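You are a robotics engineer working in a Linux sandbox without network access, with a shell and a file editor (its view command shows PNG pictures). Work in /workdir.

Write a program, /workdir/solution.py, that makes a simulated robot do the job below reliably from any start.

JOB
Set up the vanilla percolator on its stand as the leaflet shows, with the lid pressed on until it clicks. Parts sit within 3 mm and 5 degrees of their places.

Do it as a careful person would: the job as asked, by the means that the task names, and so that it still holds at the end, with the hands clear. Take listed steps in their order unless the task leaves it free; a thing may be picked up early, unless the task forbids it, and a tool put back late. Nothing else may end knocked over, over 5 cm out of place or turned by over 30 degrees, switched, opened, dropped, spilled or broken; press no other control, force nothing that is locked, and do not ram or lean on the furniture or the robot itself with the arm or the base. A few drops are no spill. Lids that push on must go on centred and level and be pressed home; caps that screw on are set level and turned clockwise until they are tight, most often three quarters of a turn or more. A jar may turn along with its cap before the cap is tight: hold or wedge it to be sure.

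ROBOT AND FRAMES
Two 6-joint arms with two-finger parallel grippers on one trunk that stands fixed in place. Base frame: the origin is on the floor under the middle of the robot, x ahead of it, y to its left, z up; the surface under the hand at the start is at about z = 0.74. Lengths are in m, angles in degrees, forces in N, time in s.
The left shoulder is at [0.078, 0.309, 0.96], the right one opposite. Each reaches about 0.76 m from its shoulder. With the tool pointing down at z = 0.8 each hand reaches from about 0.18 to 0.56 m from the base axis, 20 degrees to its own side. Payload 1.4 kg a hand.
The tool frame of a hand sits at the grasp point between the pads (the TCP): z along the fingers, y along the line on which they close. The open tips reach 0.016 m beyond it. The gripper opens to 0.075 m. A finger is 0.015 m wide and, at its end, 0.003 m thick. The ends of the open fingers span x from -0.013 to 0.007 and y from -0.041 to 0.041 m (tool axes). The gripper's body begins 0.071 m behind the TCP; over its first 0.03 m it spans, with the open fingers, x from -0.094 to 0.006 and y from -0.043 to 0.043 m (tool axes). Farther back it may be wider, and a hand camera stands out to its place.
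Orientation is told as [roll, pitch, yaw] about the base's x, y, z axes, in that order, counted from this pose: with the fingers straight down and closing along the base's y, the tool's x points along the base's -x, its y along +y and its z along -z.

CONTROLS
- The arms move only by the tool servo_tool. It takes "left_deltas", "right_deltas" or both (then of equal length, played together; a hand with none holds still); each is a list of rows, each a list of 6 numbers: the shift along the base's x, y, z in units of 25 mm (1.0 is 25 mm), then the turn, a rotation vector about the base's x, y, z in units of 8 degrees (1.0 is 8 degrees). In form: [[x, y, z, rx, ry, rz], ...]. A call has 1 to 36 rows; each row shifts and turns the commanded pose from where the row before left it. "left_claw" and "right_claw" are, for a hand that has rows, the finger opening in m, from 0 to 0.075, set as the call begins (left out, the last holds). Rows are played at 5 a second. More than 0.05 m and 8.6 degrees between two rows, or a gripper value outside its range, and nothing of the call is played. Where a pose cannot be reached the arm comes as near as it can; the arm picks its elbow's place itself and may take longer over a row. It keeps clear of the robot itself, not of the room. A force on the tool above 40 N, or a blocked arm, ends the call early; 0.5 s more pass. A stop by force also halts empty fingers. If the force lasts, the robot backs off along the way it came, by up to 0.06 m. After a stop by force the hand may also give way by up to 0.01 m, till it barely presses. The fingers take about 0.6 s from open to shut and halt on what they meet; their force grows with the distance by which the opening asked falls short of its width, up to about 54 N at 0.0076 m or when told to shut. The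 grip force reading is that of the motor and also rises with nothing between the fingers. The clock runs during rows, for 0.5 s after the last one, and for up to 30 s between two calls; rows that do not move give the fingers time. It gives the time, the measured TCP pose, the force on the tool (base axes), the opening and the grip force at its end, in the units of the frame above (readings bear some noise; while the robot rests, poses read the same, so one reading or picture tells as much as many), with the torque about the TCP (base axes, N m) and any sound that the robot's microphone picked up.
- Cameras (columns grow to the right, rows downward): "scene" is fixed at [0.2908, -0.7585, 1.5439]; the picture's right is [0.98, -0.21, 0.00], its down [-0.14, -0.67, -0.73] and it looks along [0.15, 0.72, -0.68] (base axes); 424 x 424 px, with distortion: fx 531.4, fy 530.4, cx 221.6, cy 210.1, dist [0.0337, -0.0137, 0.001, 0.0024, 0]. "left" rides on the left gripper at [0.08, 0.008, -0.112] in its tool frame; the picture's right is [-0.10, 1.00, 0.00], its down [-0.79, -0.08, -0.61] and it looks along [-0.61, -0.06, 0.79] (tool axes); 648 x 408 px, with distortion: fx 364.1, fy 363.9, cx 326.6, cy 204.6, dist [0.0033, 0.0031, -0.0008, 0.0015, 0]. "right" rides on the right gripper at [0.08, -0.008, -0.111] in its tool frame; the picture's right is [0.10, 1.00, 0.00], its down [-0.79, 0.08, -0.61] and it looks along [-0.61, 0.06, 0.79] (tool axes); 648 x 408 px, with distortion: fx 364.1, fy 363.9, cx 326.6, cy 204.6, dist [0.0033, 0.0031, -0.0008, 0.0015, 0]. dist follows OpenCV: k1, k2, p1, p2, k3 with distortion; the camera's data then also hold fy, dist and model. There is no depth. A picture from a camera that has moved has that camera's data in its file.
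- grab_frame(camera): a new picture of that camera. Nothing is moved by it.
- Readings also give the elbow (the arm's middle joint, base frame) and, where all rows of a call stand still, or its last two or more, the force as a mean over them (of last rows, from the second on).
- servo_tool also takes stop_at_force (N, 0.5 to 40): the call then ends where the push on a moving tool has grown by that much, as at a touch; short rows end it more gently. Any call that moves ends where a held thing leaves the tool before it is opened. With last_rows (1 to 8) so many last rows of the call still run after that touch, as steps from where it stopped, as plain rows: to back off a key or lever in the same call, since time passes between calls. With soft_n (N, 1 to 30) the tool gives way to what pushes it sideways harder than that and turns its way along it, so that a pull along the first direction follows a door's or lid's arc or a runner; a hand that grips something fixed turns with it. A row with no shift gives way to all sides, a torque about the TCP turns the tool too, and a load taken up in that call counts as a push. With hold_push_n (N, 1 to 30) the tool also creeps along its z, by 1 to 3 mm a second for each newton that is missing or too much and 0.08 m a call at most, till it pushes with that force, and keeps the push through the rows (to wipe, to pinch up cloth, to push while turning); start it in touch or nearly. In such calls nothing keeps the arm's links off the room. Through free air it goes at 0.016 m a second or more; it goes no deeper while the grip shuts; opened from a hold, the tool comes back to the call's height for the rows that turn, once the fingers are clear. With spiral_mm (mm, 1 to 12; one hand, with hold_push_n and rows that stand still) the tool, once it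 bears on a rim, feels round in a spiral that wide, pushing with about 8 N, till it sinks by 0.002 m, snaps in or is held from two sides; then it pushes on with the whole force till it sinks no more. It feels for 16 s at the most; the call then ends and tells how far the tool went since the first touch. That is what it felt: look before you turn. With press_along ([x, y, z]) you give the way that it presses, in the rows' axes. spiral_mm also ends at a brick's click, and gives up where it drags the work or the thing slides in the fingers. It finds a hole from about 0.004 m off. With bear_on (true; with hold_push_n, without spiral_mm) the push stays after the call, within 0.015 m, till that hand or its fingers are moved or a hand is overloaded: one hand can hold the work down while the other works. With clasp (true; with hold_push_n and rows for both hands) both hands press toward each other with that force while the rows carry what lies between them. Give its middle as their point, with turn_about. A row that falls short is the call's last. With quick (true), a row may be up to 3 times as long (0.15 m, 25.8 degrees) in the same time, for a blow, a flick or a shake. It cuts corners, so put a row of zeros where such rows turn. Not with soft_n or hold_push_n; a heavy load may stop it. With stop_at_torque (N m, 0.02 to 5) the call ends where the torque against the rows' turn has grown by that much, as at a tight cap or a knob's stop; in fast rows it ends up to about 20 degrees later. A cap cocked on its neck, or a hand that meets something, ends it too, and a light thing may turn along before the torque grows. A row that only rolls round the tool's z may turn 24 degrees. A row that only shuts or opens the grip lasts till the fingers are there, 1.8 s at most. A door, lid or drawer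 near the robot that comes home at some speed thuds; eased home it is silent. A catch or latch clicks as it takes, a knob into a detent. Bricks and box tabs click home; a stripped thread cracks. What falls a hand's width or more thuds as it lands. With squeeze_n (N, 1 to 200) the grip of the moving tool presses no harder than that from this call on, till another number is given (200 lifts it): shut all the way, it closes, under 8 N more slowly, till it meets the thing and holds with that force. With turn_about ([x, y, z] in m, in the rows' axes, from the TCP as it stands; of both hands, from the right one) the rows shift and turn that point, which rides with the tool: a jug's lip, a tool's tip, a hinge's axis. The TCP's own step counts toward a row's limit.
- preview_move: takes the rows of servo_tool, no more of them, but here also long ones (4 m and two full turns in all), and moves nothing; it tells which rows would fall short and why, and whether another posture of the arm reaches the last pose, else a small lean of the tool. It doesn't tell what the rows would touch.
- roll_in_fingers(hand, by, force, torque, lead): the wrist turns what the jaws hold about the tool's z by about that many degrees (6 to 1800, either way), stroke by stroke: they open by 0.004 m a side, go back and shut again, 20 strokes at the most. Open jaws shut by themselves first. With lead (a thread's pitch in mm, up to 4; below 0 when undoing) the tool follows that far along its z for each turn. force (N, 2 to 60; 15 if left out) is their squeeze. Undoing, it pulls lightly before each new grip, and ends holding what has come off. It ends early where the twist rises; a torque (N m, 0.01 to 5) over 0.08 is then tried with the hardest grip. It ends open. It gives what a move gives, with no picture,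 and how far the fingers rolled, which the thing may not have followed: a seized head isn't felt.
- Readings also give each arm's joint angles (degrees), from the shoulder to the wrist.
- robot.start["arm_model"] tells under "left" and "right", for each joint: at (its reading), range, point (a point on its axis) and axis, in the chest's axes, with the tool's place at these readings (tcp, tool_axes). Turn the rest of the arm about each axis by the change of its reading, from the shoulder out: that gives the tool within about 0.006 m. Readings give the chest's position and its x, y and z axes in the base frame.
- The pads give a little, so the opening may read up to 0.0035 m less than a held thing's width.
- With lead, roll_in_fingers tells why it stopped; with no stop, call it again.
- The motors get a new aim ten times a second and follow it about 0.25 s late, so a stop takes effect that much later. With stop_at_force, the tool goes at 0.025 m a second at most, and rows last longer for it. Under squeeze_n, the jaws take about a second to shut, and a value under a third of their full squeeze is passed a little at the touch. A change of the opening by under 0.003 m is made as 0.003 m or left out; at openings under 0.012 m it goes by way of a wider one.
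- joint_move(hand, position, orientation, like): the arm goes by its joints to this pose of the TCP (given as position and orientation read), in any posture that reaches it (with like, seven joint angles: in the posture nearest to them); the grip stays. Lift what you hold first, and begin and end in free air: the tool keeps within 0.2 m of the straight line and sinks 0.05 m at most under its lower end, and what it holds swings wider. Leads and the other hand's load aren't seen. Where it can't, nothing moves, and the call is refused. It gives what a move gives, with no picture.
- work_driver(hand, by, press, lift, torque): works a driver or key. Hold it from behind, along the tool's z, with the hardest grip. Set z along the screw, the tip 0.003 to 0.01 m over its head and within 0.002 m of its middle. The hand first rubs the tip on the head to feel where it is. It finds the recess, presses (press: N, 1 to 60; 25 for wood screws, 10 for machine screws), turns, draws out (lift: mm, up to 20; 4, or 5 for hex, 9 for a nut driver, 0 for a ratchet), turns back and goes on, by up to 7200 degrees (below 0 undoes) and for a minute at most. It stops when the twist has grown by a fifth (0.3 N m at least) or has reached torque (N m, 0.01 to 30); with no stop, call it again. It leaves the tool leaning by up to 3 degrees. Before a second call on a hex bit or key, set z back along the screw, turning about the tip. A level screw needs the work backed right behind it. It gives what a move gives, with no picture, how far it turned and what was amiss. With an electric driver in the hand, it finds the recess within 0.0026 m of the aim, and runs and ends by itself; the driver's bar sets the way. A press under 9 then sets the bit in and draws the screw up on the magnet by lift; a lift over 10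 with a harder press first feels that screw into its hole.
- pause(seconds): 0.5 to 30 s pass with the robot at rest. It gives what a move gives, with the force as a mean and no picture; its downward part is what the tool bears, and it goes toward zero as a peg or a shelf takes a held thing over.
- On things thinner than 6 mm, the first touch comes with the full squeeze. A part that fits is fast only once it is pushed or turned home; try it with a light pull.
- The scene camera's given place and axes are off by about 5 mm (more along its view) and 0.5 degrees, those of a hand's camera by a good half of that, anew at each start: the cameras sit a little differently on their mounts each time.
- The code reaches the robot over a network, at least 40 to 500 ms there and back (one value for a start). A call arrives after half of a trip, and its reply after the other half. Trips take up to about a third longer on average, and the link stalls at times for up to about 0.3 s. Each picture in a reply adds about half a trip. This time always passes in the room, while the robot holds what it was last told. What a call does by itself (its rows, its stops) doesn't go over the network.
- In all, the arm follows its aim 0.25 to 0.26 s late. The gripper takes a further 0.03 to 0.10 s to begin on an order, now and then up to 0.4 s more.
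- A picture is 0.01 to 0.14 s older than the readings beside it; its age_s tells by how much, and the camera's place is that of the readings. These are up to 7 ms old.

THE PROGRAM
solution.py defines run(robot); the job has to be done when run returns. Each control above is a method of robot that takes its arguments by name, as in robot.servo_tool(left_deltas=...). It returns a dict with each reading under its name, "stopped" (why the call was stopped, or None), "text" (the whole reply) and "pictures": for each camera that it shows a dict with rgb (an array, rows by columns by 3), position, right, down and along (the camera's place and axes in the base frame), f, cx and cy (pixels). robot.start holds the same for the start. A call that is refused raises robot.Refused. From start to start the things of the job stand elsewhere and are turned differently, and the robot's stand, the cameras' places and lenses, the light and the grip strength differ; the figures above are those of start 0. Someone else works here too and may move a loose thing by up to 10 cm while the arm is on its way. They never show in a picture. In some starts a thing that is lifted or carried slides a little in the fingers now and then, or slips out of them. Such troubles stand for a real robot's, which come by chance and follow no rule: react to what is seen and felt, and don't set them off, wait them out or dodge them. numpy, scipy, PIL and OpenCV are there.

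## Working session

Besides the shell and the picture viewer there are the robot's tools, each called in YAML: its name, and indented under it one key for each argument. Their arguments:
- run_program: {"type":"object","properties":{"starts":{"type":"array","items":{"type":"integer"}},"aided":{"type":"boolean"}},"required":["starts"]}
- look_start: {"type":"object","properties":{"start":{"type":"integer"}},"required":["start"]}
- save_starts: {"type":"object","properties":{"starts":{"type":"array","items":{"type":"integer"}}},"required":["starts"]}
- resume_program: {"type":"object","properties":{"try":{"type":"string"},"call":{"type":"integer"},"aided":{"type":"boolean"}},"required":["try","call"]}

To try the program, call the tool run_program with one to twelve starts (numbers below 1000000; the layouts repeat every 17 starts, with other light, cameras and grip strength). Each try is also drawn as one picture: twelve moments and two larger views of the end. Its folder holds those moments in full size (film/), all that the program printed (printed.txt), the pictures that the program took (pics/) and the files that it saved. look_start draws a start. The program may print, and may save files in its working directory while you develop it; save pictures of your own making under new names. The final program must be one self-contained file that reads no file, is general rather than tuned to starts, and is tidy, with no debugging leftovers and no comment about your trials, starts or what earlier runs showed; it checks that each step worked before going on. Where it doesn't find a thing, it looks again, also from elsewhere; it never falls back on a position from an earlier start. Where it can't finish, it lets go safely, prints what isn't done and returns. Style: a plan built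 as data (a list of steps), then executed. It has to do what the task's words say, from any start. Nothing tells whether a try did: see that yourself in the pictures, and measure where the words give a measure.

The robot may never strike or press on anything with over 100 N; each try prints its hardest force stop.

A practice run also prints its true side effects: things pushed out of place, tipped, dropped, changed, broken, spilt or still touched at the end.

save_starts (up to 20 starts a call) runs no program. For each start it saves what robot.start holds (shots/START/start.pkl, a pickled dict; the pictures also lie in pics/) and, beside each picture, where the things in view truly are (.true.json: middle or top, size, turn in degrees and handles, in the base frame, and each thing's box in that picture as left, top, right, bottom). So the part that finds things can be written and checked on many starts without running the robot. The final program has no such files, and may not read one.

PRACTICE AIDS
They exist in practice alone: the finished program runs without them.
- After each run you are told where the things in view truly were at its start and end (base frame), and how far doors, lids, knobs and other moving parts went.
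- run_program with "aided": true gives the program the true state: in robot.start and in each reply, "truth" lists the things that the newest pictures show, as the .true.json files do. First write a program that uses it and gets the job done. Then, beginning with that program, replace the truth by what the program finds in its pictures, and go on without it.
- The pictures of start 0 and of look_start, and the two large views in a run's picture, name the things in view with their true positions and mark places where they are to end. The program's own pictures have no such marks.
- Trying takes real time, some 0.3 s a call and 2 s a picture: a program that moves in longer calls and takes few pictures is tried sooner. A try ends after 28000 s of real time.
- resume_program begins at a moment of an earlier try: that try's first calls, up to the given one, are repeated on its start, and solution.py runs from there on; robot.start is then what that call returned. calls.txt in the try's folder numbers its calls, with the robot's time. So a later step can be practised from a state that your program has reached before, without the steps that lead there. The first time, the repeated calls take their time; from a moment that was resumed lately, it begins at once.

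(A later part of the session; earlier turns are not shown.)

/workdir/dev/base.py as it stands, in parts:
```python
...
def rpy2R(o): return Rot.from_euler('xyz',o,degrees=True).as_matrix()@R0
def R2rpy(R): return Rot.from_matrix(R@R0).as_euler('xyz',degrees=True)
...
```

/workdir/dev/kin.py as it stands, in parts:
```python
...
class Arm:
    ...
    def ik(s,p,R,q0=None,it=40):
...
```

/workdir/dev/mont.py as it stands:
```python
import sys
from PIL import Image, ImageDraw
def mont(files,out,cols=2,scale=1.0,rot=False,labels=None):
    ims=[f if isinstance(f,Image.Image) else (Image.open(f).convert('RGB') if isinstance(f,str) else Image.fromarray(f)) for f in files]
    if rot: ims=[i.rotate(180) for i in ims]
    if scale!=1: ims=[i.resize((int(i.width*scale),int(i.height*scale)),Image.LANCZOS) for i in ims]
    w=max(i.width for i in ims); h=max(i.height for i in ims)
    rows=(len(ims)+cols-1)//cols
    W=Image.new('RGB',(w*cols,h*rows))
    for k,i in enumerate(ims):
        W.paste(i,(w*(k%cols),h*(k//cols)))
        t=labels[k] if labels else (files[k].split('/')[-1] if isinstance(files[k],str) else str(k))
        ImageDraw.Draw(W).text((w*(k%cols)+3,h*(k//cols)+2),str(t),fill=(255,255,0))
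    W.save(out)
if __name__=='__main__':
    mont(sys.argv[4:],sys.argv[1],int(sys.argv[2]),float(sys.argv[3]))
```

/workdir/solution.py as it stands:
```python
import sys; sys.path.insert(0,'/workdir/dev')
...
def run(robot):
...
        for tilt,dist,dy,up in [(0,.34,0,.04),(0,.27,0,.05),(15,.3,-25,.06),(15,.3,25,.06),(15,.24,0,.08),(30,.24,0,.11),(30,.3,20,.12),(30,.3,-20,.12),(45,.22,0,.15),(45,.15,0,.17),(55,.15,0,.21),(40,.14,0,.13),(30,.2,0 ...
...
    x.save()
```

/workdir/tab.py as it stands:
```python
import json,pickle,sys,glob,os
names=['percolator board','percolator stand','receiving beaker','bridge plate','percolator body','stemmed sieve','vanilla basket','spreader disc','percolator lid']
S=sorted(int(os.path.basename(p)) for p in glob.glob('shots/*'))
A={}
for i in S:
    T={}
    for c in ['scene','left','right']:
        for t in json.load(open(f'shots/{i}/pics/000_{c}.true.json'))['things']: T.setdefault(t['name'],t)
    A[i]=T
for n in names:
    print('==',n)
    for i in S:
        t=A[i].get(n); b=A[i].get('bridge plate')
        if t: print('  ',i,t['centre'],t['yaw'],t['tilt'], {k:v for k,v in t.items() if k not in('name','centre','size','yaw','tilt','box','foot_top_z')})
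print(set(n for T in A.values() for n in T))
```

```bash
cd /workdir; ls -l --time-style=full-iso runs/*/solution.py runs/*/calls.txt; cut -c1-190 runs/004_start0/printed.txt
```

```text
-rw-r--r-- 1 agent agent  420 1970-01-01 00:00:00.000000000 +0000 runs/003_start0/calls.txt
-rw-r--r-- 1 agent agent 2582 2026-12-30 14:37:23.094170664 +0000 runs/003_start0/solution.py
-rw-r--r-- 1 agent agent 1156 1970-01-01 00:00:00.000000000 +0000 runs/004_start0/calls.txt
-rw-r--r-- 1 agent agent 1587 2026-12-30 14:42:44.934204552 +0000 runs/004_start0/solution.py
-rw-r--r-- 1 agent agent 1157 1970-01-01 00:00:00.000000000 +0000 runs/004_start17/calls.txt
-rw-r--r-- 1 agent agent 1587 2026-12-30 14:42:44.828334606 +0000 runs/004_start17/solution.py
move right [ 0.4  -0.2   0.97] [0, -30, 20] -> [0.3981, -0.2011, 0.971] [0.2, -29.9, 19.8] F [-4.5, -0.1, -2.9] None t 3.2 pics [] real 2.22
move right [ 0.5  -0.06  0.95] [0, -40, 28] -> [0.4983, -0.0629, 0.9498] [0.3, -39.4, 27.8] F [-1.1, -1.0, -0.2] None t 5.1 pics [] real 1.35
zero cmd [0. 0. 0.] err [-1.1 -2.5 -0.3] rot [-0.23  0.44 -0.1 ] F [-1.6, -0.2, -0.4] [28.5, 24.8, 0.0, 87.3, 28.4, 90.3, 0.4] 5.9 0.75
zero cmd [0. 0. 0.] err [-1.1 -2.4 -0.3] rot [-0.23  0.44 -0.1 ] F [-2.4, -0.2, 0.3] [28.5, 24.8, 0.0, 87.3, 28.4, 90.3, 0.4] 6.6 0.48
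+0 cmd [1.5 0.  0. ] err [-0.8 -2.1 -0.5] rot [-0.19  0.35 -0.1 ] F [-1.4, -0.7, -1.5] [28.4, 25.1, 0.0, 87.0, 28.4, 90.3, 0.4] 7.4 0.55
+0 cmd [3. 0. 0.] err [-0.6 -1.6 -0.2] rot [-0.14  0.27 -0.2 ] F [-1.7, -1.0, 0.0] [28.4, 25.4, 0.0, 86.5, 28.4, 90.3, 0.4] 8.1 0.48
+0 cmd [4.5 0.  0. ] err [-1.3 -1.7  0.6] rot [-0.09  0.18 -0.2 ] F [-2.1, -1.3, -0.2] [28.3, 25.4, 0.0, 86.3, 28.4, 90.3, 0.4] 8.8 0.55
+0 cmd [6. 0. 0.] err [-0.9 -0.8  0.5] rot [-0.05  0.09 -0.2 ] F [-2.3, -2.2, -1.0] [28.3, 25.9, 0.0, 85.8, 28.5, 90.3, 0.4] 9.6 0.51
+0 cmd [7.5 0.  0. ] err [-1.2 -1.1  0.7] rot [ 0.  -0.  -0.1] F [-4.0, -2.1, -0.7] [28.2, 26.0, 0.0, 85.5, 28.5, 90.3, 0.3] 10.4 0.63
-0 cmd [6. 0. 0.] err [ 1.1 -0.6  0.9] rot [-0.07 -0.04 -0.16] F [1.9, 1.3, 0.6] [28.2, 26.1, 0.0, 85.4, 28.5, 90.3, 0.2] 11.2 0.69
-0 cmd [4.5 0.  0. ] err [ 1.3 -1.  -1. ] rot [-0.16  0.14 -0.06] F [1.0, 0.3, 1.0] [28.3, 26.1, 0.0, 85.7, 28.5, 90.3, 0.3] 11.9 0.48
-0 cmd [3. 0. 0.] err [ 0.8 -0.2 -1.8] rot [-0.26  0.32  0.04] F [-0.5, -0.8, -0.2] [28.5, 26.0, 0.0, 86.0, 28.4, 90.4, 0.3] 12.7 0.47
-0 cmd [1.5 0.  0. ] err [ 1.4 -0.7 -2. ] rot [-0.3   0.41  0.04] F [2.0, 1.5, 0.6] [28.5, 25.8, 0.0, 86.3, 28.4, 90.3, 0.3] 13.4 0.47
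-0 cmd [-0.  0.  0.] err [ 0.6 -1.6 -2.9] rot [-0.35  0.49  0.04] F [2.2, 1.7, 1.0] [28.5, 25.4, 0.0, 87.0, 28.2, 90.3, 0.3] 14.2 0.47
+1 cmd [-0.   1.5  0. ] err [ 0.3 -2.1 -3. ] rot [-0.35  0.49  0.14] F [0.6, 0.4, 0.0] [28.7, 25.4, 0.0, 87.0, 28.3, 90.4, 0.3] 14.9 0.5
+1 cmd [-0.  3.  0.] err [-0.9 -1.8 -2.9] rot [-0.42  0.46  0.17] F [0.0, -0.4, 0.3] [28.9, 25.4, 0.0, 87.0, 28.3, 90.6, 0.5] 15.7 0.5
+1 cmd [-0.   4.5  0. ] err [-1.2 -2.2 -2.4] rot [-0.42  0.46  0.17] F [-0.9, -0.4, -0.3] [29.1, 25.4, 0.0, 86.9, 28.3, 90.7, 0.6] 16.4 0.7
+1 cmd [-0.  6.  0.] err [-1.6 -2.4 -2.7] rot [-0.42  0.46  0.17] F [-3.6, -2.0, -0.6] [29.3, 25.4, 0.0, 86.9, 28.3, 90.8, 0.7] 17.2 0.49
+1 cmd [-0.   7.5  0. ] err [-0.4 -1.4  0.7] rot [-0.11  0.05  0.24] F [-1.8, -1.0, -0.4] [29.5, 25.5, 0.0, 86.3, 28.3, 90.9, 0.9] 17.9 0.5
-1 cmd [-0.  6.  0.] err [ 0.5 -1.3  0.8] rot [-0.07 -0.04  0.04] F [-0.9, 0.7, -0.8] [29.3, 25.4, 0.0, 86.3, 28.3, 90.8, 0.9] 18.7 0.5
-1 cmd [-0.   4.5  0. ] err [ 0.6 -0.   0.7] rot [-0.07 -0.04  0.04] F [0.1, 0.8, -0.6] [29.2, 25.4, 0.0, 86.4, 28.3, 90.8, 0.9] 19.4 0.49
-1 cmd [-0.  3.  0.] err [0.5 0.5 0.2] rot [-0.11  0.05  0.04] F [0.9, 0.3, 0.7] [29.2, 25.4, 0.0, 86.5, 28.3, 90.8, 0.8] 20.2 0.5
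-1 cmd [-0.   1.5  0. ] err [-0.6  0.4 -2.2] rot [-0.3   0.41 -0.06] F [2.2, 1.1, 0.4] [29.0, 25.4, 0.0, 86.9, 28.2, 90.8, 0.8] 20.9 0.49
-1 cmd [-0.  0.  0.] err [-0.4  0.7 -2.8] rot [-0.35  0.49 -0.16] F [1.6, 1.0, 0.3] [28.9, 25.4, 0.0, 87.0, 28.2, 90.7, 0.7] 21.7 0.69
+2 cmd [-0.   0.   1.5] err [-0.3  0.4 -4.3] rot [-0.35  0.49 -0.16] F [0.0, 0.6, -0.3] [28.8, 25.4, 0.0, 86.9, 28.3, 90.7, 0.7] 22.4 0.5
+2 cmd [-0.  0.  3.] err [-0.6  0.2 -4.5] rot [-0.3   0.41 -0.16] F [1.3, 1.0, 0.1] [28.8, 25.2, 0.0, 86.9, 28.3, 90.7, 0.7] 23.2 0.49
+2 cmd [-0.   0.   4.5] err [-0.4 -0.7 -5.9] rot [-0.35  0.49 -0.16] F [-1.0, -0.1, -0.4] [28.7, 25.2, 0.0, 86.8, 28.6, 90.7, 0.7] 23.9 0.49
+2 cmd [-0.  0.  6.] err [ 0.  -0.3 -5. ] rot [-0.35  0.49 -0.16] F [-1.0, 0.3, -1.0] [28.7, 25.2, 0.0, 86.3, 29.0, 90.7, 0.7] 24.7 0.49
+2 cmd [-0.   0.   7.5] err [-0.9 -0.3 -5.4] rot [-0.4   0.58 -0.16] F [-0.1, 0.4, -1.6] [28.8, 25.1, 0.0, 86.2, 29.4, 90.7, 0.7] 25.4 0.49
-2 cmd [-0.  0.  6.] err [-0.7 -0.7 -3.1] rot [-0.35  0.49 -0.16] F [1.9, 2.2, 0.5] [28.8, 25.0, 0.0, 86.2, 29.3, 90.7, 0.7] 26.2 0.49
-2 cmd [-0.   0.   4.5] err [-0.6 -0.4 -1.8] rot [-0.3   0.41 -0.16] F [1.4, 0.3, -0.5] [28.8, 25.0, 0.0, 86.3, 29.2, 90.7, 0.7] 26.9 0.67
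-2 cmd [-0.  0.  3.] err [-1.3 -0.5 -2.1] rot [-0.42  0.46 -0.13] F [3.5, 0.5, 2.5] [28.8, 25.0, 0.0, 86.7, 28.9, 90.7, 0.7] 27.7 0.51
-2 cmd [-0.   0.   1.5] err [-1.6 -0.9 -2.1] rot [-0.4   0.58 -0.16] F [1.2, 1.6, 0.3] [28.8, 25.0, 0.0, 87.0, 28.6, 90.7, 0.7] 28.4 0.49
-2 cmd [-0.  0.  0.] err [-1.2 -0.9 -1. ] rot [-0.3   0.41 -0.16] F [1.2, -0.4, 1.5] [28.8, 25.0, 0.0, 87.2, 28.3, 90.7, 0.6] 29.2 0.5
dither cmd [-0. -0.  0.] err [-1.2 -0.7 -0.4] rot [-0.23  0.1  -0.03] F [-1.6, -0.5, -0.4] [28.8, 24.8, 0.0, 87.5, 27.9, 90.6, 0.5] 31.5 1.43
dither cmd [-0.  0.  0.] err [-0.7 -1.  -2. ] rot [-0.28  0.19 -0.03] F [-0.3, -0.2, -0.2] [28.7, 24.9, 0.0, 87.6, 27.8, 90.5, 0.5] 33.9 1.74
dither cmd [-0. -0.  0.] err [ 0.  -0.8 -0.1] rot [-0.23  0.1   0.07] F [-0.9, -0.6, -1.0] [28.7, 24.9, 0.0, 87.3, 28.0, 90.5, 0.4] 36.2 1.45
dither cmd [-0.  0.  0.] err [ 0.2 -0.6 -0.6] rot [-0.16  0.14 -0.06] F [-0.3, -1.2, -0.4] [28.7, 25.0, 0.0, 87.2, 28.0, 90.6, 0.5] 38.6 1.49
dither cmd [-0. -0.  0.] err [-0.3 -0.7 -1.7] rot [-0.23  0.1  -0.03] F [-1.1, -0.8, -0.8] [28.7, 25.0, 0.0, 87.5, 27.8, 90.6, 0.5] 40.9 1.72
dither cmd [-0.  0.  0.] err [-0.6 -1.  -2.3] rot [-0.32  0.28 -0.03] F [0.1, -0.1, -0.9] [28.7, 25.0, 0.0, 87.5, 27.9, 90.5, 0.5] 43.3 1.48
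up cmd [-0.  0. 20.] err [-0.9 -1.  -6.1] rot [-0.42  0.46 -0.03] F [4.9, 3.1, 0.9] [28.7, 24.6, 0.0, 84.2, 31.7, 90.5, 0.5] 44.2 0.63
down cmd [-0.  0.  0.] err [-0.6 -1.   2.2] rot [-0.09 -0.16 -0.03] F [1.1, 0.2, 1.1] [28.7, 24.5, 0.0, 87.4, 28.0, 90.6, 0.5] 45.5 1.05
up cmd [-0.  0. 20.] err [-0.5 -1.6 -4. ] rot [-0.37  0.37 -0.13] F [-1.6, -1.5, -3.2] [28.6, 24.5, 0.0, 84.0, 32.0, 90.5, 0.4] 46.3 0.54
down cmd [-0.  0.  0.] err [-0.7 -0.8  3.2] rot [-0.14 -0.07 -0.03] F [0.0, 1.3, 1.1] [28.7, 24.5, 0.0, 87.2, 28.3, 90.6, 0.5] 47.6 0.89
up cmd [-0.  0. 20.] err [-0.9  0.1 -2. ] rot [-0.37  0.37  0.07] F [-4.5, -2.1, -1.2] [28.8, 24.6, 0.0, 83.4, 32.4, 90.6, 0.5] 48.4 0.49
down cmd [-0.  0.  0.] err [ 0.4 -1.3  3.6] rot [-0.07 -0.04 -0.06] F [-1.7, -0.8, -0.5] [28.6, 24.7, 0.0, 86.9, 28.4, 90.5, 0.5] 49.8 0.86
x cmd [20.  0.  0.] err [-1.5 -2.  -1.1] rot [-0.16  0.14 -0.16] F [-1.9, -0.3, 1.7] [27.4, 28.5, 0.0, 82.1, 29.6, 89.8, -0.4] 50.5 0.67
back cmd [-0.  0.  0.] err [ 0.2 -1.5 -2.4] rot [-0.35  0.49  0.14] F [3.3, 1.0, 0.6] [28.5, 25.3, 0.0, 87.1, 28.2, 90.3, 0.2] 51.8 0.8
x cmd [-20.   0.   0.] err [ 0.4 -0.7 -0.4] rot [-0.3   0.4   0.24] F [3.8, 1.9, 1.0] [29.9, 21.3, 0.0, 92.2, 26.9, 91.1, 1.3] 52.6 0.45
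back cmd [-0.  0.  0.] err [-0.9 -0.7  1.5] rot [-0.07 -0.04 -0.16] F [-3.5, -2.2, 0.2] [28.8, 24.5, 0.0, 87.5, 27.9, 90.7, 0.7] 53.9 0.79
x cmd [20.  0.  0.] err [-0.7 -1.3 -0.1] rot [-0.11  0.05 -0.16] F [-4.0, -1.4, -1.8] [27.5, 28.6, 0.0, 81.8, 29.6, 89.9, -0.3] 54.7 0.45
back cmd [-0.  0.  0.] err [ 1.1 -1.9 -2.4] rot [-0.35  0.49  0.04] F [5.7, 3.1, 1.3] [28.4, 25.4, 0.0, 86.9, 28.3, 90.3, 0.2] 56.0 0.78
x cmd [-20.   0.   0.] err [ 1.1 -0.5 -2.6] rot [-0.3   0.4   0.24] F [2.8, 1.4, 1.2] [29.9, 21.6, 0.0, 92.3, 26.6, 91.1, 1.2] 56.8 0.71
back cmd [-0.  0.  0.] err [-1.5  1.   1.3] rot [-0.07 -0.04 -0.16] F [-2.1, -1.0, -1.1] [29.0, 24.6, 0.0, 87.5, 27.9, 90.8, 0.8] 58.1 0.86
time: 61.7
left_position: [0.2823, 0.4319, 0.9714]
left_orientation: [0.8, -0.1, 0.1]
left_wrist_force: [0.4, -0.9, -0.1]
left_mean force: [0.12, 0.11, 0.03]
left_moment: [0.03, 0.01, 0.0]
left_grip_width: 0.0749
left_gripper_force: 0.0
left_joint angles: [-26.0, 5.1, 0.0, 101.3, 73.2, 90.7, -25.9]
left_elbow: [0.099, 0.319, 1.2231]
right_position: [0.4986, -0.059, 0.9515]
right_orientation: [-0.1, -40.1, 27.9]
right_wrist_force: [-1.5, -1.2, -1.0]
right_mean force: [-1.35, -0.56, -0.55]
right_moment: [-0.04, -0.01, -0.02]
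right_grip_width: 0.0749
right_gripper_force: 0.1
right_joint angles: [29.0, 24.6, 0.0, 87.4, 27.9, 90.8, 0.8]
right_elbow: [0.1729, -0.2369, 1.2001]
chest position: [-0.0001, 0.0002, 0.9601]
chest axes: [[1.0, 0.0, 0.0], [0.0, 1.0, 0.0], [0.0, 0.0, 1.0]]
right hand would fall short: row 2 (row 2: the arm is stretched; short by 0.075 m and 0.0 degrees; no clear posture reaches the last pose from here; it does with the tool turned by [14.0, -2
```

```bash
cd /workdir
cat > dev/scan.py <<'E'
from base import *
from kin import *
CAM=np.array([0.08,0,-0.112])
class Scan:
    def __init__(s,robot):
        s.r=robot; s.last=robot.start; s.log=[]; s.f=open('log.txt','w')
        s.arm={h:Arm(robot.start,h) for h in('left','right')}
        s.cmd={h:s.pose(h) for h in s.arm}
        for c in('scene','left','right'): s.log.append(dict(tag='start',cam=c,pic=robot.start['pictures'][c],truth=robot.start.get('truth'),last={k:v for k,v in s.last.items() if k!='pictures'}))
    def say(s,*a): print(*a,file=s.f,flush=True)
    def pose(s,h): return np.array(s.last[h+'_position']),rpy2R(s.last[h+'_orientation'])
    def q(s,h): return np.array(s.last[h+'_joint angles'])[[0,1,3,4,5,6]]
    def ok(s,h,p,R):
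        a=s.arm[h]; d=p[:2]-a.pt[0][:2]; az=np.degrees(np.arctan2(d[1],d[0]))*a.ax[0][2]
        q,e=a.ik(p,R,[az,30,70,50,90,0])
        return e<2e-4 and (q>a.rng[:,0]+2).all() and (q<a.rng[:,1]-2).all() and q[2]>22
    def go(s,h,p,R,claw=None,hold=1,**k):
        p=np.array(p,float)
        if not s.ok(h,p,R): s.say('unreachable',h,p,R2rpy(R)); return None
        a=s.arm[h]; p0,Ra=s.cmd[h]
        q0,_=a.ik(p0,Ra,s.q(h)); q1,_=a.ik(p,R,q0)
        rv=Rot.from_matrix(R@Ra.T).as_rotvec(degrees=True)
        n=int(max(1,np.ceil(np.linalg.norm(p-p0)/0.03),np.ceil(np.linalg.norm(rv)/6)))
        P=[(p0+(p-p0)*i/n,Rot.from_rotvec(rv*i/n,degrees=True).as_matrix()@Ra) for i in range(n+1)]
        rows=[[float(v) for v in np.r_[(b[0]-a_[0])/0.025,Rot.from_matrix(b[1]@a_[1].T).as_rotvec(degrees=True)/8]] for a_,b in zip(P,P[1:])]+[[0]*6]*hold
        kw={h+'_deltas':rows}
        if claw is not None: kw[h+'_claw']=claw
        r=s.r.servo_tool(**kw,**k); s.last=r; s.cmd[h]=(p,R)
        if r['stopped'] or any('out of reach' in x for x in r): s.cmd[h]=s.pose(h); s.say('STOP',r['text'])
        s.say('go',h,p.round(3),R2rpy(R).round(1),'->',r[h+'_position'],r[h+'_orientation'],r[h+'_wrist_force'],r[h+'_grip_width'],r['stopped'])
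        return r
    def view(s,h,target,dist,tilt,dyaw=0,tag='',up=0,claw=None):
        "camera axis through target (raised by up)"
        target=np.array(target,float)+[0,0,up]; d=target[:2]-s.arm[h].pt[0][:2]
        R=rpy2R([0,-tilt,np.degrees(np.arctan2(d[1],d[0]))+dyaw])
        p=target-dist*(R@np.array([-0.61,0,0.79]))-R@CAM
        if s.go(h,p,R,claw): s.snap(h,tag)
    def snap(s,c,tag=''):
        r=s.r.grab_frame(camera=c)
        s.log.append(dict(tag=tag,cam=c,pic=r['pictures'][c],truth=r.get('truth'),last={k:v for k,v in s.last.items() if k!='pictures'}))
        s.say('snap',len(s.log)-1,c,tag)
    def truth(s,n):
        for e in s.log[::-1]:
            for t in e['truth'] or []:
                if n in t['name']: return t
    def save(s): pickle.dump(s.log,open('log.pkl','wb'))
E
cat > solution.py <<'E'
import sys; sys.path.insert(0,'/workdir/dev')
from scan import *
def run(robot):
    x=Scan(robot)
    home={h:(np.array([0.27,s*0.42,0.97]),rpy2R([0,0,0])) for h,s in(('left',1),('right',-1))}
    x.go('right',*home['right']); x.snap('right','home'); x.go('left',*home['left']); x.snap('left','home')
    S=np.array(x.truth('bridge')['centre'])+[-0.08,-0.2,0.0]
    for h,parts in(('right',['sieve','basket','lid','spreader']),('left',['beaker','body','bridge'])):
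        sg=1 if h=='left' else -1
        x.go(h,[0.33,sg*0.25,0.96],rpy2R([0,-10,-sg*10])); x.snap(h,'survey')
        for tilt,dist,dy,up in [(0,.34,0,.04),(0,.27,0,.05),(15,.3,-25,.06),(15,.3,25,.06),(15,.24,0,.08),(30,.24,0,.11),(30,.3,20,.12),(30,.3,-20,.12),(45,.22,0,.15),(45,.15,0,.17),(55,.15,0,.21),(40,.14,0,.13),(30,.2,0,.12),(10,.3,0,.07)]:
            x.view(h,S,dist,tilt,dy,'stand',up)
        for n in parts:
            t=x.truth(n); c=np.array(t['centre'])
            x.view(h,c,0.27,5,0,n,0.02)
            x.view(h,c,0.2,-10,0,n,0.02)
            x.view(h,c,0.2,10,0,n,0.04)
            x.view(h,c,0.25,25,0,n,0.075)
            x.view(h,c,0.27,5,0,n,0.02)
        x.go(h,*home[h])
    x.save()
E
```

```text
(no output)
```

run_program:
  starts: [15,4,2]
  aided: true

```text
start 15: the program ran to its end; ended at 154 s after 120 calls; force stops 0; side effects: none; picture: runs/005_start15/film.png
truly, at the start (base frame, m): receiving beaker middle [0.438, 0.068, 0.776], turned 76.0 degrees; bridge plate middle [0.59, 0.11, 0.76], turned -90.0 degrees; percolator body middle [0.406, 0.193, 0.793], turned -173.0 degrees; stemmed sieve middle [0.477, -0.21, 0.789], turned 76.0 degrees; vanilla basket middle [0.515, -0.288, 0.78], turned 5.0 degrees; spreader disc middle [0.656, -0.155, 0.754], turned -95.0 degrees; percolator lid middle [0.44, -0.428, 0.774], turned -171.0 degrees; tape dispenser middle [0.3, -0.65, 0.936], turned 90.0 degrees; stapler arm middle [0.51, -0.659, 0.941], turned to -0.0 degrees (shut 0.0, open 9.0); stapler middle [0.51, -0.66, 0.916], turned 80.0 degrees; cheesecloth middle [0.58, 0.409, 0.768], its own corners [[0.564, 0.39, 0.749], [0.523, 0.301, 0.744], [0.556, 0.473, 0.77], [0.62, 0.557, 0.741]],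 21% lying open
truly, at the end (base frame, m): receiving beaker middle [0.438, 0.068, 0.776], turned 76.0 degrees; bridge plate middle [0.59, 0.11, 0.76], turned -90.0 degrees; percolator body middle [0.406, 0.193, 0.793], turned -173.0 degrees; stemmed sieve middle [0.477, -0.21, 0.789], turned 76.0 degrees; vanilla basket middle [0.515, -0.288, 0.78], turned 5.0 degrees; spreader disc middle [0.656, -0.155, 0.754], turned -95.0 degrees; percolator lid middle [0.44, -0.428, 0.774], turned -171.0 degrees; tape dispenser middle [0.3, -0.65, 0.936], turned 90.0 degrees; stapler middle [0.51, -0.66, 0.916], turned 80.0 degrees; stapler arm middle [0.51, -0.659, 0.941], turned to -0.0 degrees (shut 0.0, open 9.0); cheesecloth middle [0.58, 0.409, 0.768], its own corners [[0.564, 0.39, 0.749], [0.523, 0.301, 0.744], [0.556, 0.473, 0.77], [0.62, 0.557, 0.741]], 21% lying open
truly, parts that move: stapler arm turns from 0 (shut) to 9 (open) degrees: -0 at the start, -0 to -0 on the way, -0 at the end

start 4: the program ran to its end; ended at 138 s after 120 calls; force stops 0; side effects: none; picture: runs/005_start4/film.png
truly, at the start (base frame, m): receiving beaker middle [0.397, 0.077, 0.776], turned 32.0 degrees; bridge plate middle [0.59, 0.11, 0.76], turned -90.0 degrees; percolator body middle [0.349, 0.161, 0.767], turned -96.0 degrees; stemmed sieve middle [0.415, -0.184, 0.789], turned 66.0 degrees; vanilla basket middle [0.414, -0.462, 0.762], turned 8.0 degrees; spreader disc middle [0.646, -0.07, 0.754], turned -147.0 degrees; percolator lid middle [0.602, -0.343, 0.776], turned 39.0 degrees; percolator stand middle [0.51, -0.09, 0.799], turned -90.0 degrees; cheesecloth middle [0.58, 0.409, 0.768], its own corners [[0.564, 0.39, 0.749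], [0.523, 0.301, 0.744], [0.556, 0.473, 0.77], [0.62, 0.557, 0.741]], 21% lying open; percolator board middle [0.53, -0.09, 0.76], turned -90.0 degrees; tape dispenser middle [0.3, -0.65, 0.936], turned 90.0 degrees
truly, at the end (base frame, m): receiving beaker middle [0.397, 0.077, 0.776], turned 32.0 degrees; bridge plate middle [0.59, 0.11, 0.76], turned -90.0 degrees; percolator body middle [0.349, 0.161, 0.767], turned -96.0 degrees; stemmed sieve middle [0.415, -0.184, 0.789], turned 66.0 degrees; vanilla basket middle [0.414, -0.462, 0.762], turned 8.0 degrees; percolator lid middle [0.602, -0.343, 0.776], turned 39.0 degrees; tape dispenser middle [0.3, -0.65, 0.936], turned 90.0 degrees; stapler middle [0.51, -0.66, 0.916], turned 80.0 degrees; stapler arm middle [0.51, -0.659, 0.941], turned to -0.0 degrees (shut 0.0, open 9.0); cheesecloth middle [0.58, 0.409, 0.768], its own corners [[0.564, 0.39, 0.749], [0.523, 0.301, 0.744], [0.556, 0.473, 0.77], [0.62, 0.557, 0.741]], 21% lying open
truly, parts that move: stapler arm turns from 0 (shut) to 9 (open) degrees: -0 at the start, -0 to -0 on the way, -0 at the end

start 2: the program ran to its end; ended at 150 s after 116 calls; force stops 0; side effects: none; picture: runs/005_start2/film.png
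truly, at the start (base frame, m): receiving beaker middle [0.399, 0.129, 0.776], turned 25.0 degrees; bridge plate middle [0.59, 0.21, 0.76], turned -90.0 degrees; percolator body middle [0.382, 0.243, 0.785], turned 157.0 degrees; stemmed sieve middle [0.401, -0.092, 0.789], turned -166.0 degrees; vanilla basket middle [0.341, -0.283, 0.761], turned 89.0 degrees; spreader disc middle [0.661, 0.121, 0.754], turned -172.0 degrees; percolator lid middle [0.472, -0.262, 0.776], turned -63.0 degrees; percolator stand middle [0.51, 0.01, 0.799], turned -90.0 degrees; percolator board middle [0.53, 0.01, 0.76], turned -90.0 degrees; tape dispenser middle [0.3, -0.55, 0.936], turned 90.0 degrees; stapler middle [0.51, -0.56, 0.916], turned 80.0 degrees; stapler arm middle [0.51, -0.559, 0.941], turned to -0.0 degrees (shut 0.0, open 9.0)
truly, at the end (base frame, m): receiving beaker middle [0.399, 0.129, 0.776], turned 25.0 degrees; bridge plate middle [0.59, 0.21, 0.76], turned -90.0 degrees; percolator body middle [0.382, 0.243, 0.785], turned 157.0 degrees; stemmed sieve middle [0.401, -0.092, 0.789], turned -166.0 degrees; vanilla basket middle [0.341, -0.283, 0.761], turned 89.0 degrees; spreader disc middle [0.661, 0.121, 0.754], turned -172.0 degrees; percolator lid middle [0.472, -0.262, 0.776], turned -63.0 degrees; tape dispenser middle [0.3, -0.55, 0.936], turned 90.0 degrees; stapler middle [0.51, -0.56, 0.916], turned 80.0 degrees; stapler arm middle [0.51, -0.559, 0.941], turned to -0.0 degrees (shut 0.0, open 9.0); cheesecloth middle [0.58, 0.509, 0.768], its own corners [[0.564, 0.49, 0.749], [0.523, 0.401, 0.744], [0.556, 0.573, 0.77], [0.62, 0.657, 0.741]], 21% lying open; packing slip middle [0.37, -0.82, 0.9], turned 90.0 degrees
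truly, parts that move: stapler arm turns from 0 (shut) to 9 (open) degrees: -0 at the start, -0 to -0 on the way, -0 at the end
```

```bash
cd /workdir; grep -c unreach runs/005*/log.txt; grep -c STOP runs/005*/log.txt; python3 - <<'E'
import sys,pickle; sys.path.insert(0,'dev')
from mont import mont
L=pickle.load(open('runs/005_start15/log.pkl','rb'))
I=[i for i,e in enumerate(L) if e['cam']=='right'][1:]
mont([L[i]['pic']['rgb'] for i in I],'pics/m.png',5,0.45,rot=True,labels=[f"{i} {L[i]['tag']}" for i in I])
I=[i for i,e in enumerate(L) if e['cam']=='left'][1:]
mont([L[i]['pic']['rgb'] for i in I],'pics/m2.png',5,0.45,rot=True,labels=[f"{i} {L[i]['tag']}" for i in I])
E
```

```text
runs/005_start15/log.txt:8
runs/005_start2/log.txt:10
runs/005_start4/log.txt:8
runs/005_start15/log.txt:0
runs/005_start2/log.txt:1
runs/005_start4/log.txt:0
```

View /workdir/pics/m.png

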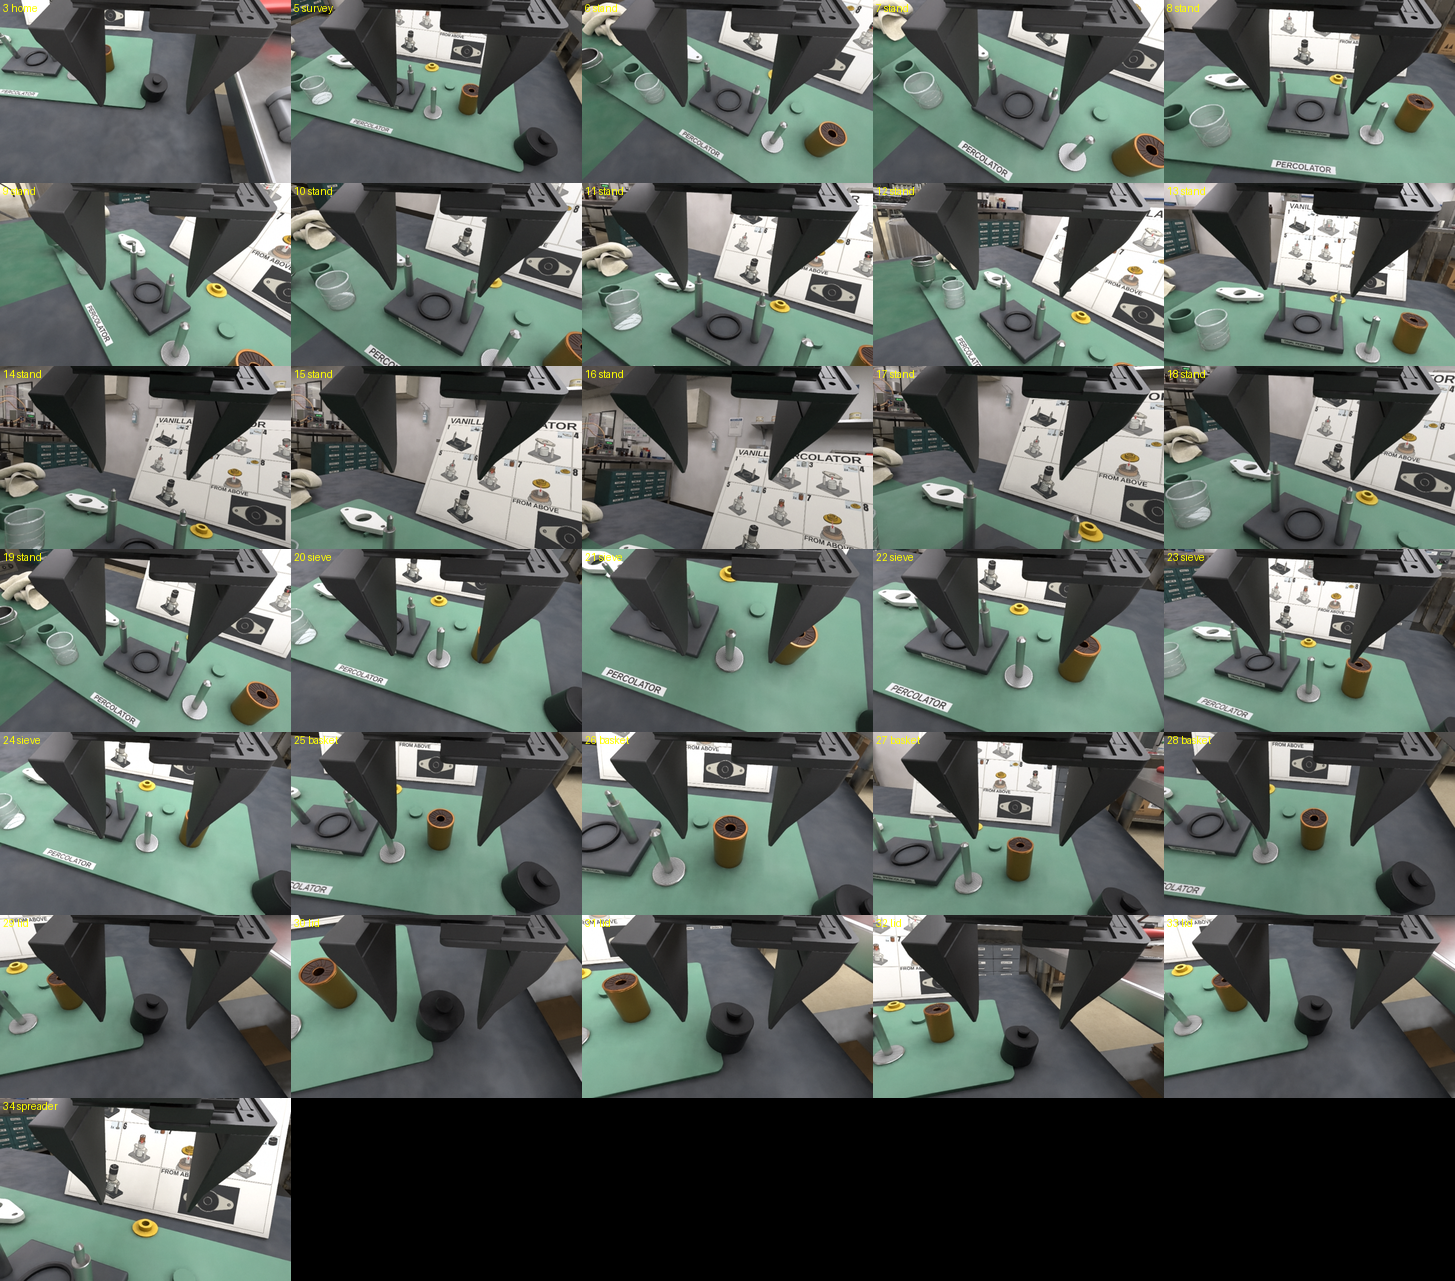

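View /workdir/pics/m2.png

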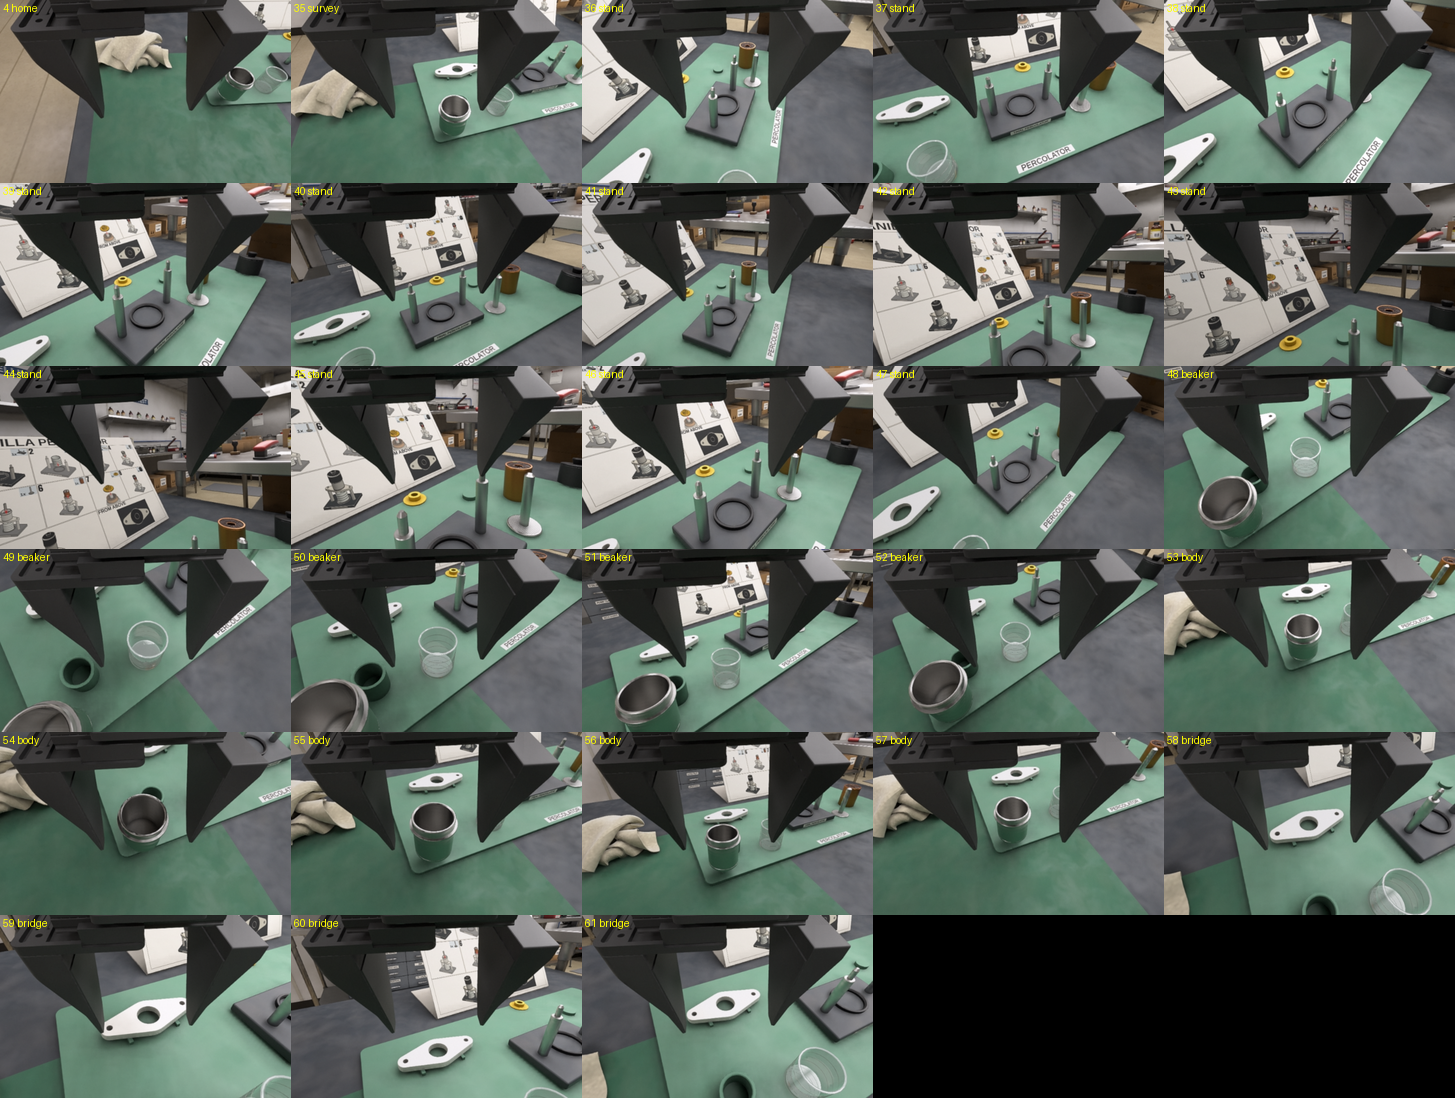

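```bash
cd /workdir; cat > dev/zoom.py <<'E'
import pickle,numpy as np
from PIL import Image
from mont import mont
_c={}
def load(run):
    if run not in _c: _c[run]=pickle.load(open(f'/workdir/runs/{run}/log.pkl','rb'))
    return _c[run]
def crop(run,i,cx,cy,r,size=430,gamma=1):
    "cx,cy in the upright (rotated) picture"
    a=load(run)[i]['pic']['rgb'][::-1,::-1]
    a=(255*(a/255.)**gamma).astype(np.uint8)
    return Image.fromarray(a).crop((cx-r,cy-r,cx+r,cy+r)).resize((size,size),Image.BICUBIC)
E
python3 - <<'E'
import sys,pickle; sys.path.insert(0,'dev')
from zoom import *
r='005_start15'
ims=[crop(r,55,315,235,90),crop(r,12,80,205,70),crop(r,50,320,225,80),crop(r,59,325,225,110),crop(r,45,515,290,100),crop(r,45,235,340,70),crop(r,31,330,250,80,gamma=.55),crop(r,26,330,245,75),crop(r,34,323,290,40),crop(r,10,310,265,125,gamma=.7),crop(r,22,320,255,75),crop(r,45,275,295,40)]
mont(ims,'pics/m.png',4,0.85)
L=load('005_start4'); I=[i for i,e in enumerate(L) if e['tag'] in('body','basket')]
L2=load('005_start2'); I2=[i for i,e in enumerate(L2) if e['tag'] in('body','basket')]
mont([crop('005_start4',i,324,230,120,280) for i in I]+[crop('005_start2',i,324,230,120,280) for i in I2],'pics/m2.png',5,labels=I+I2)
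E
```

```text
(no output)
```

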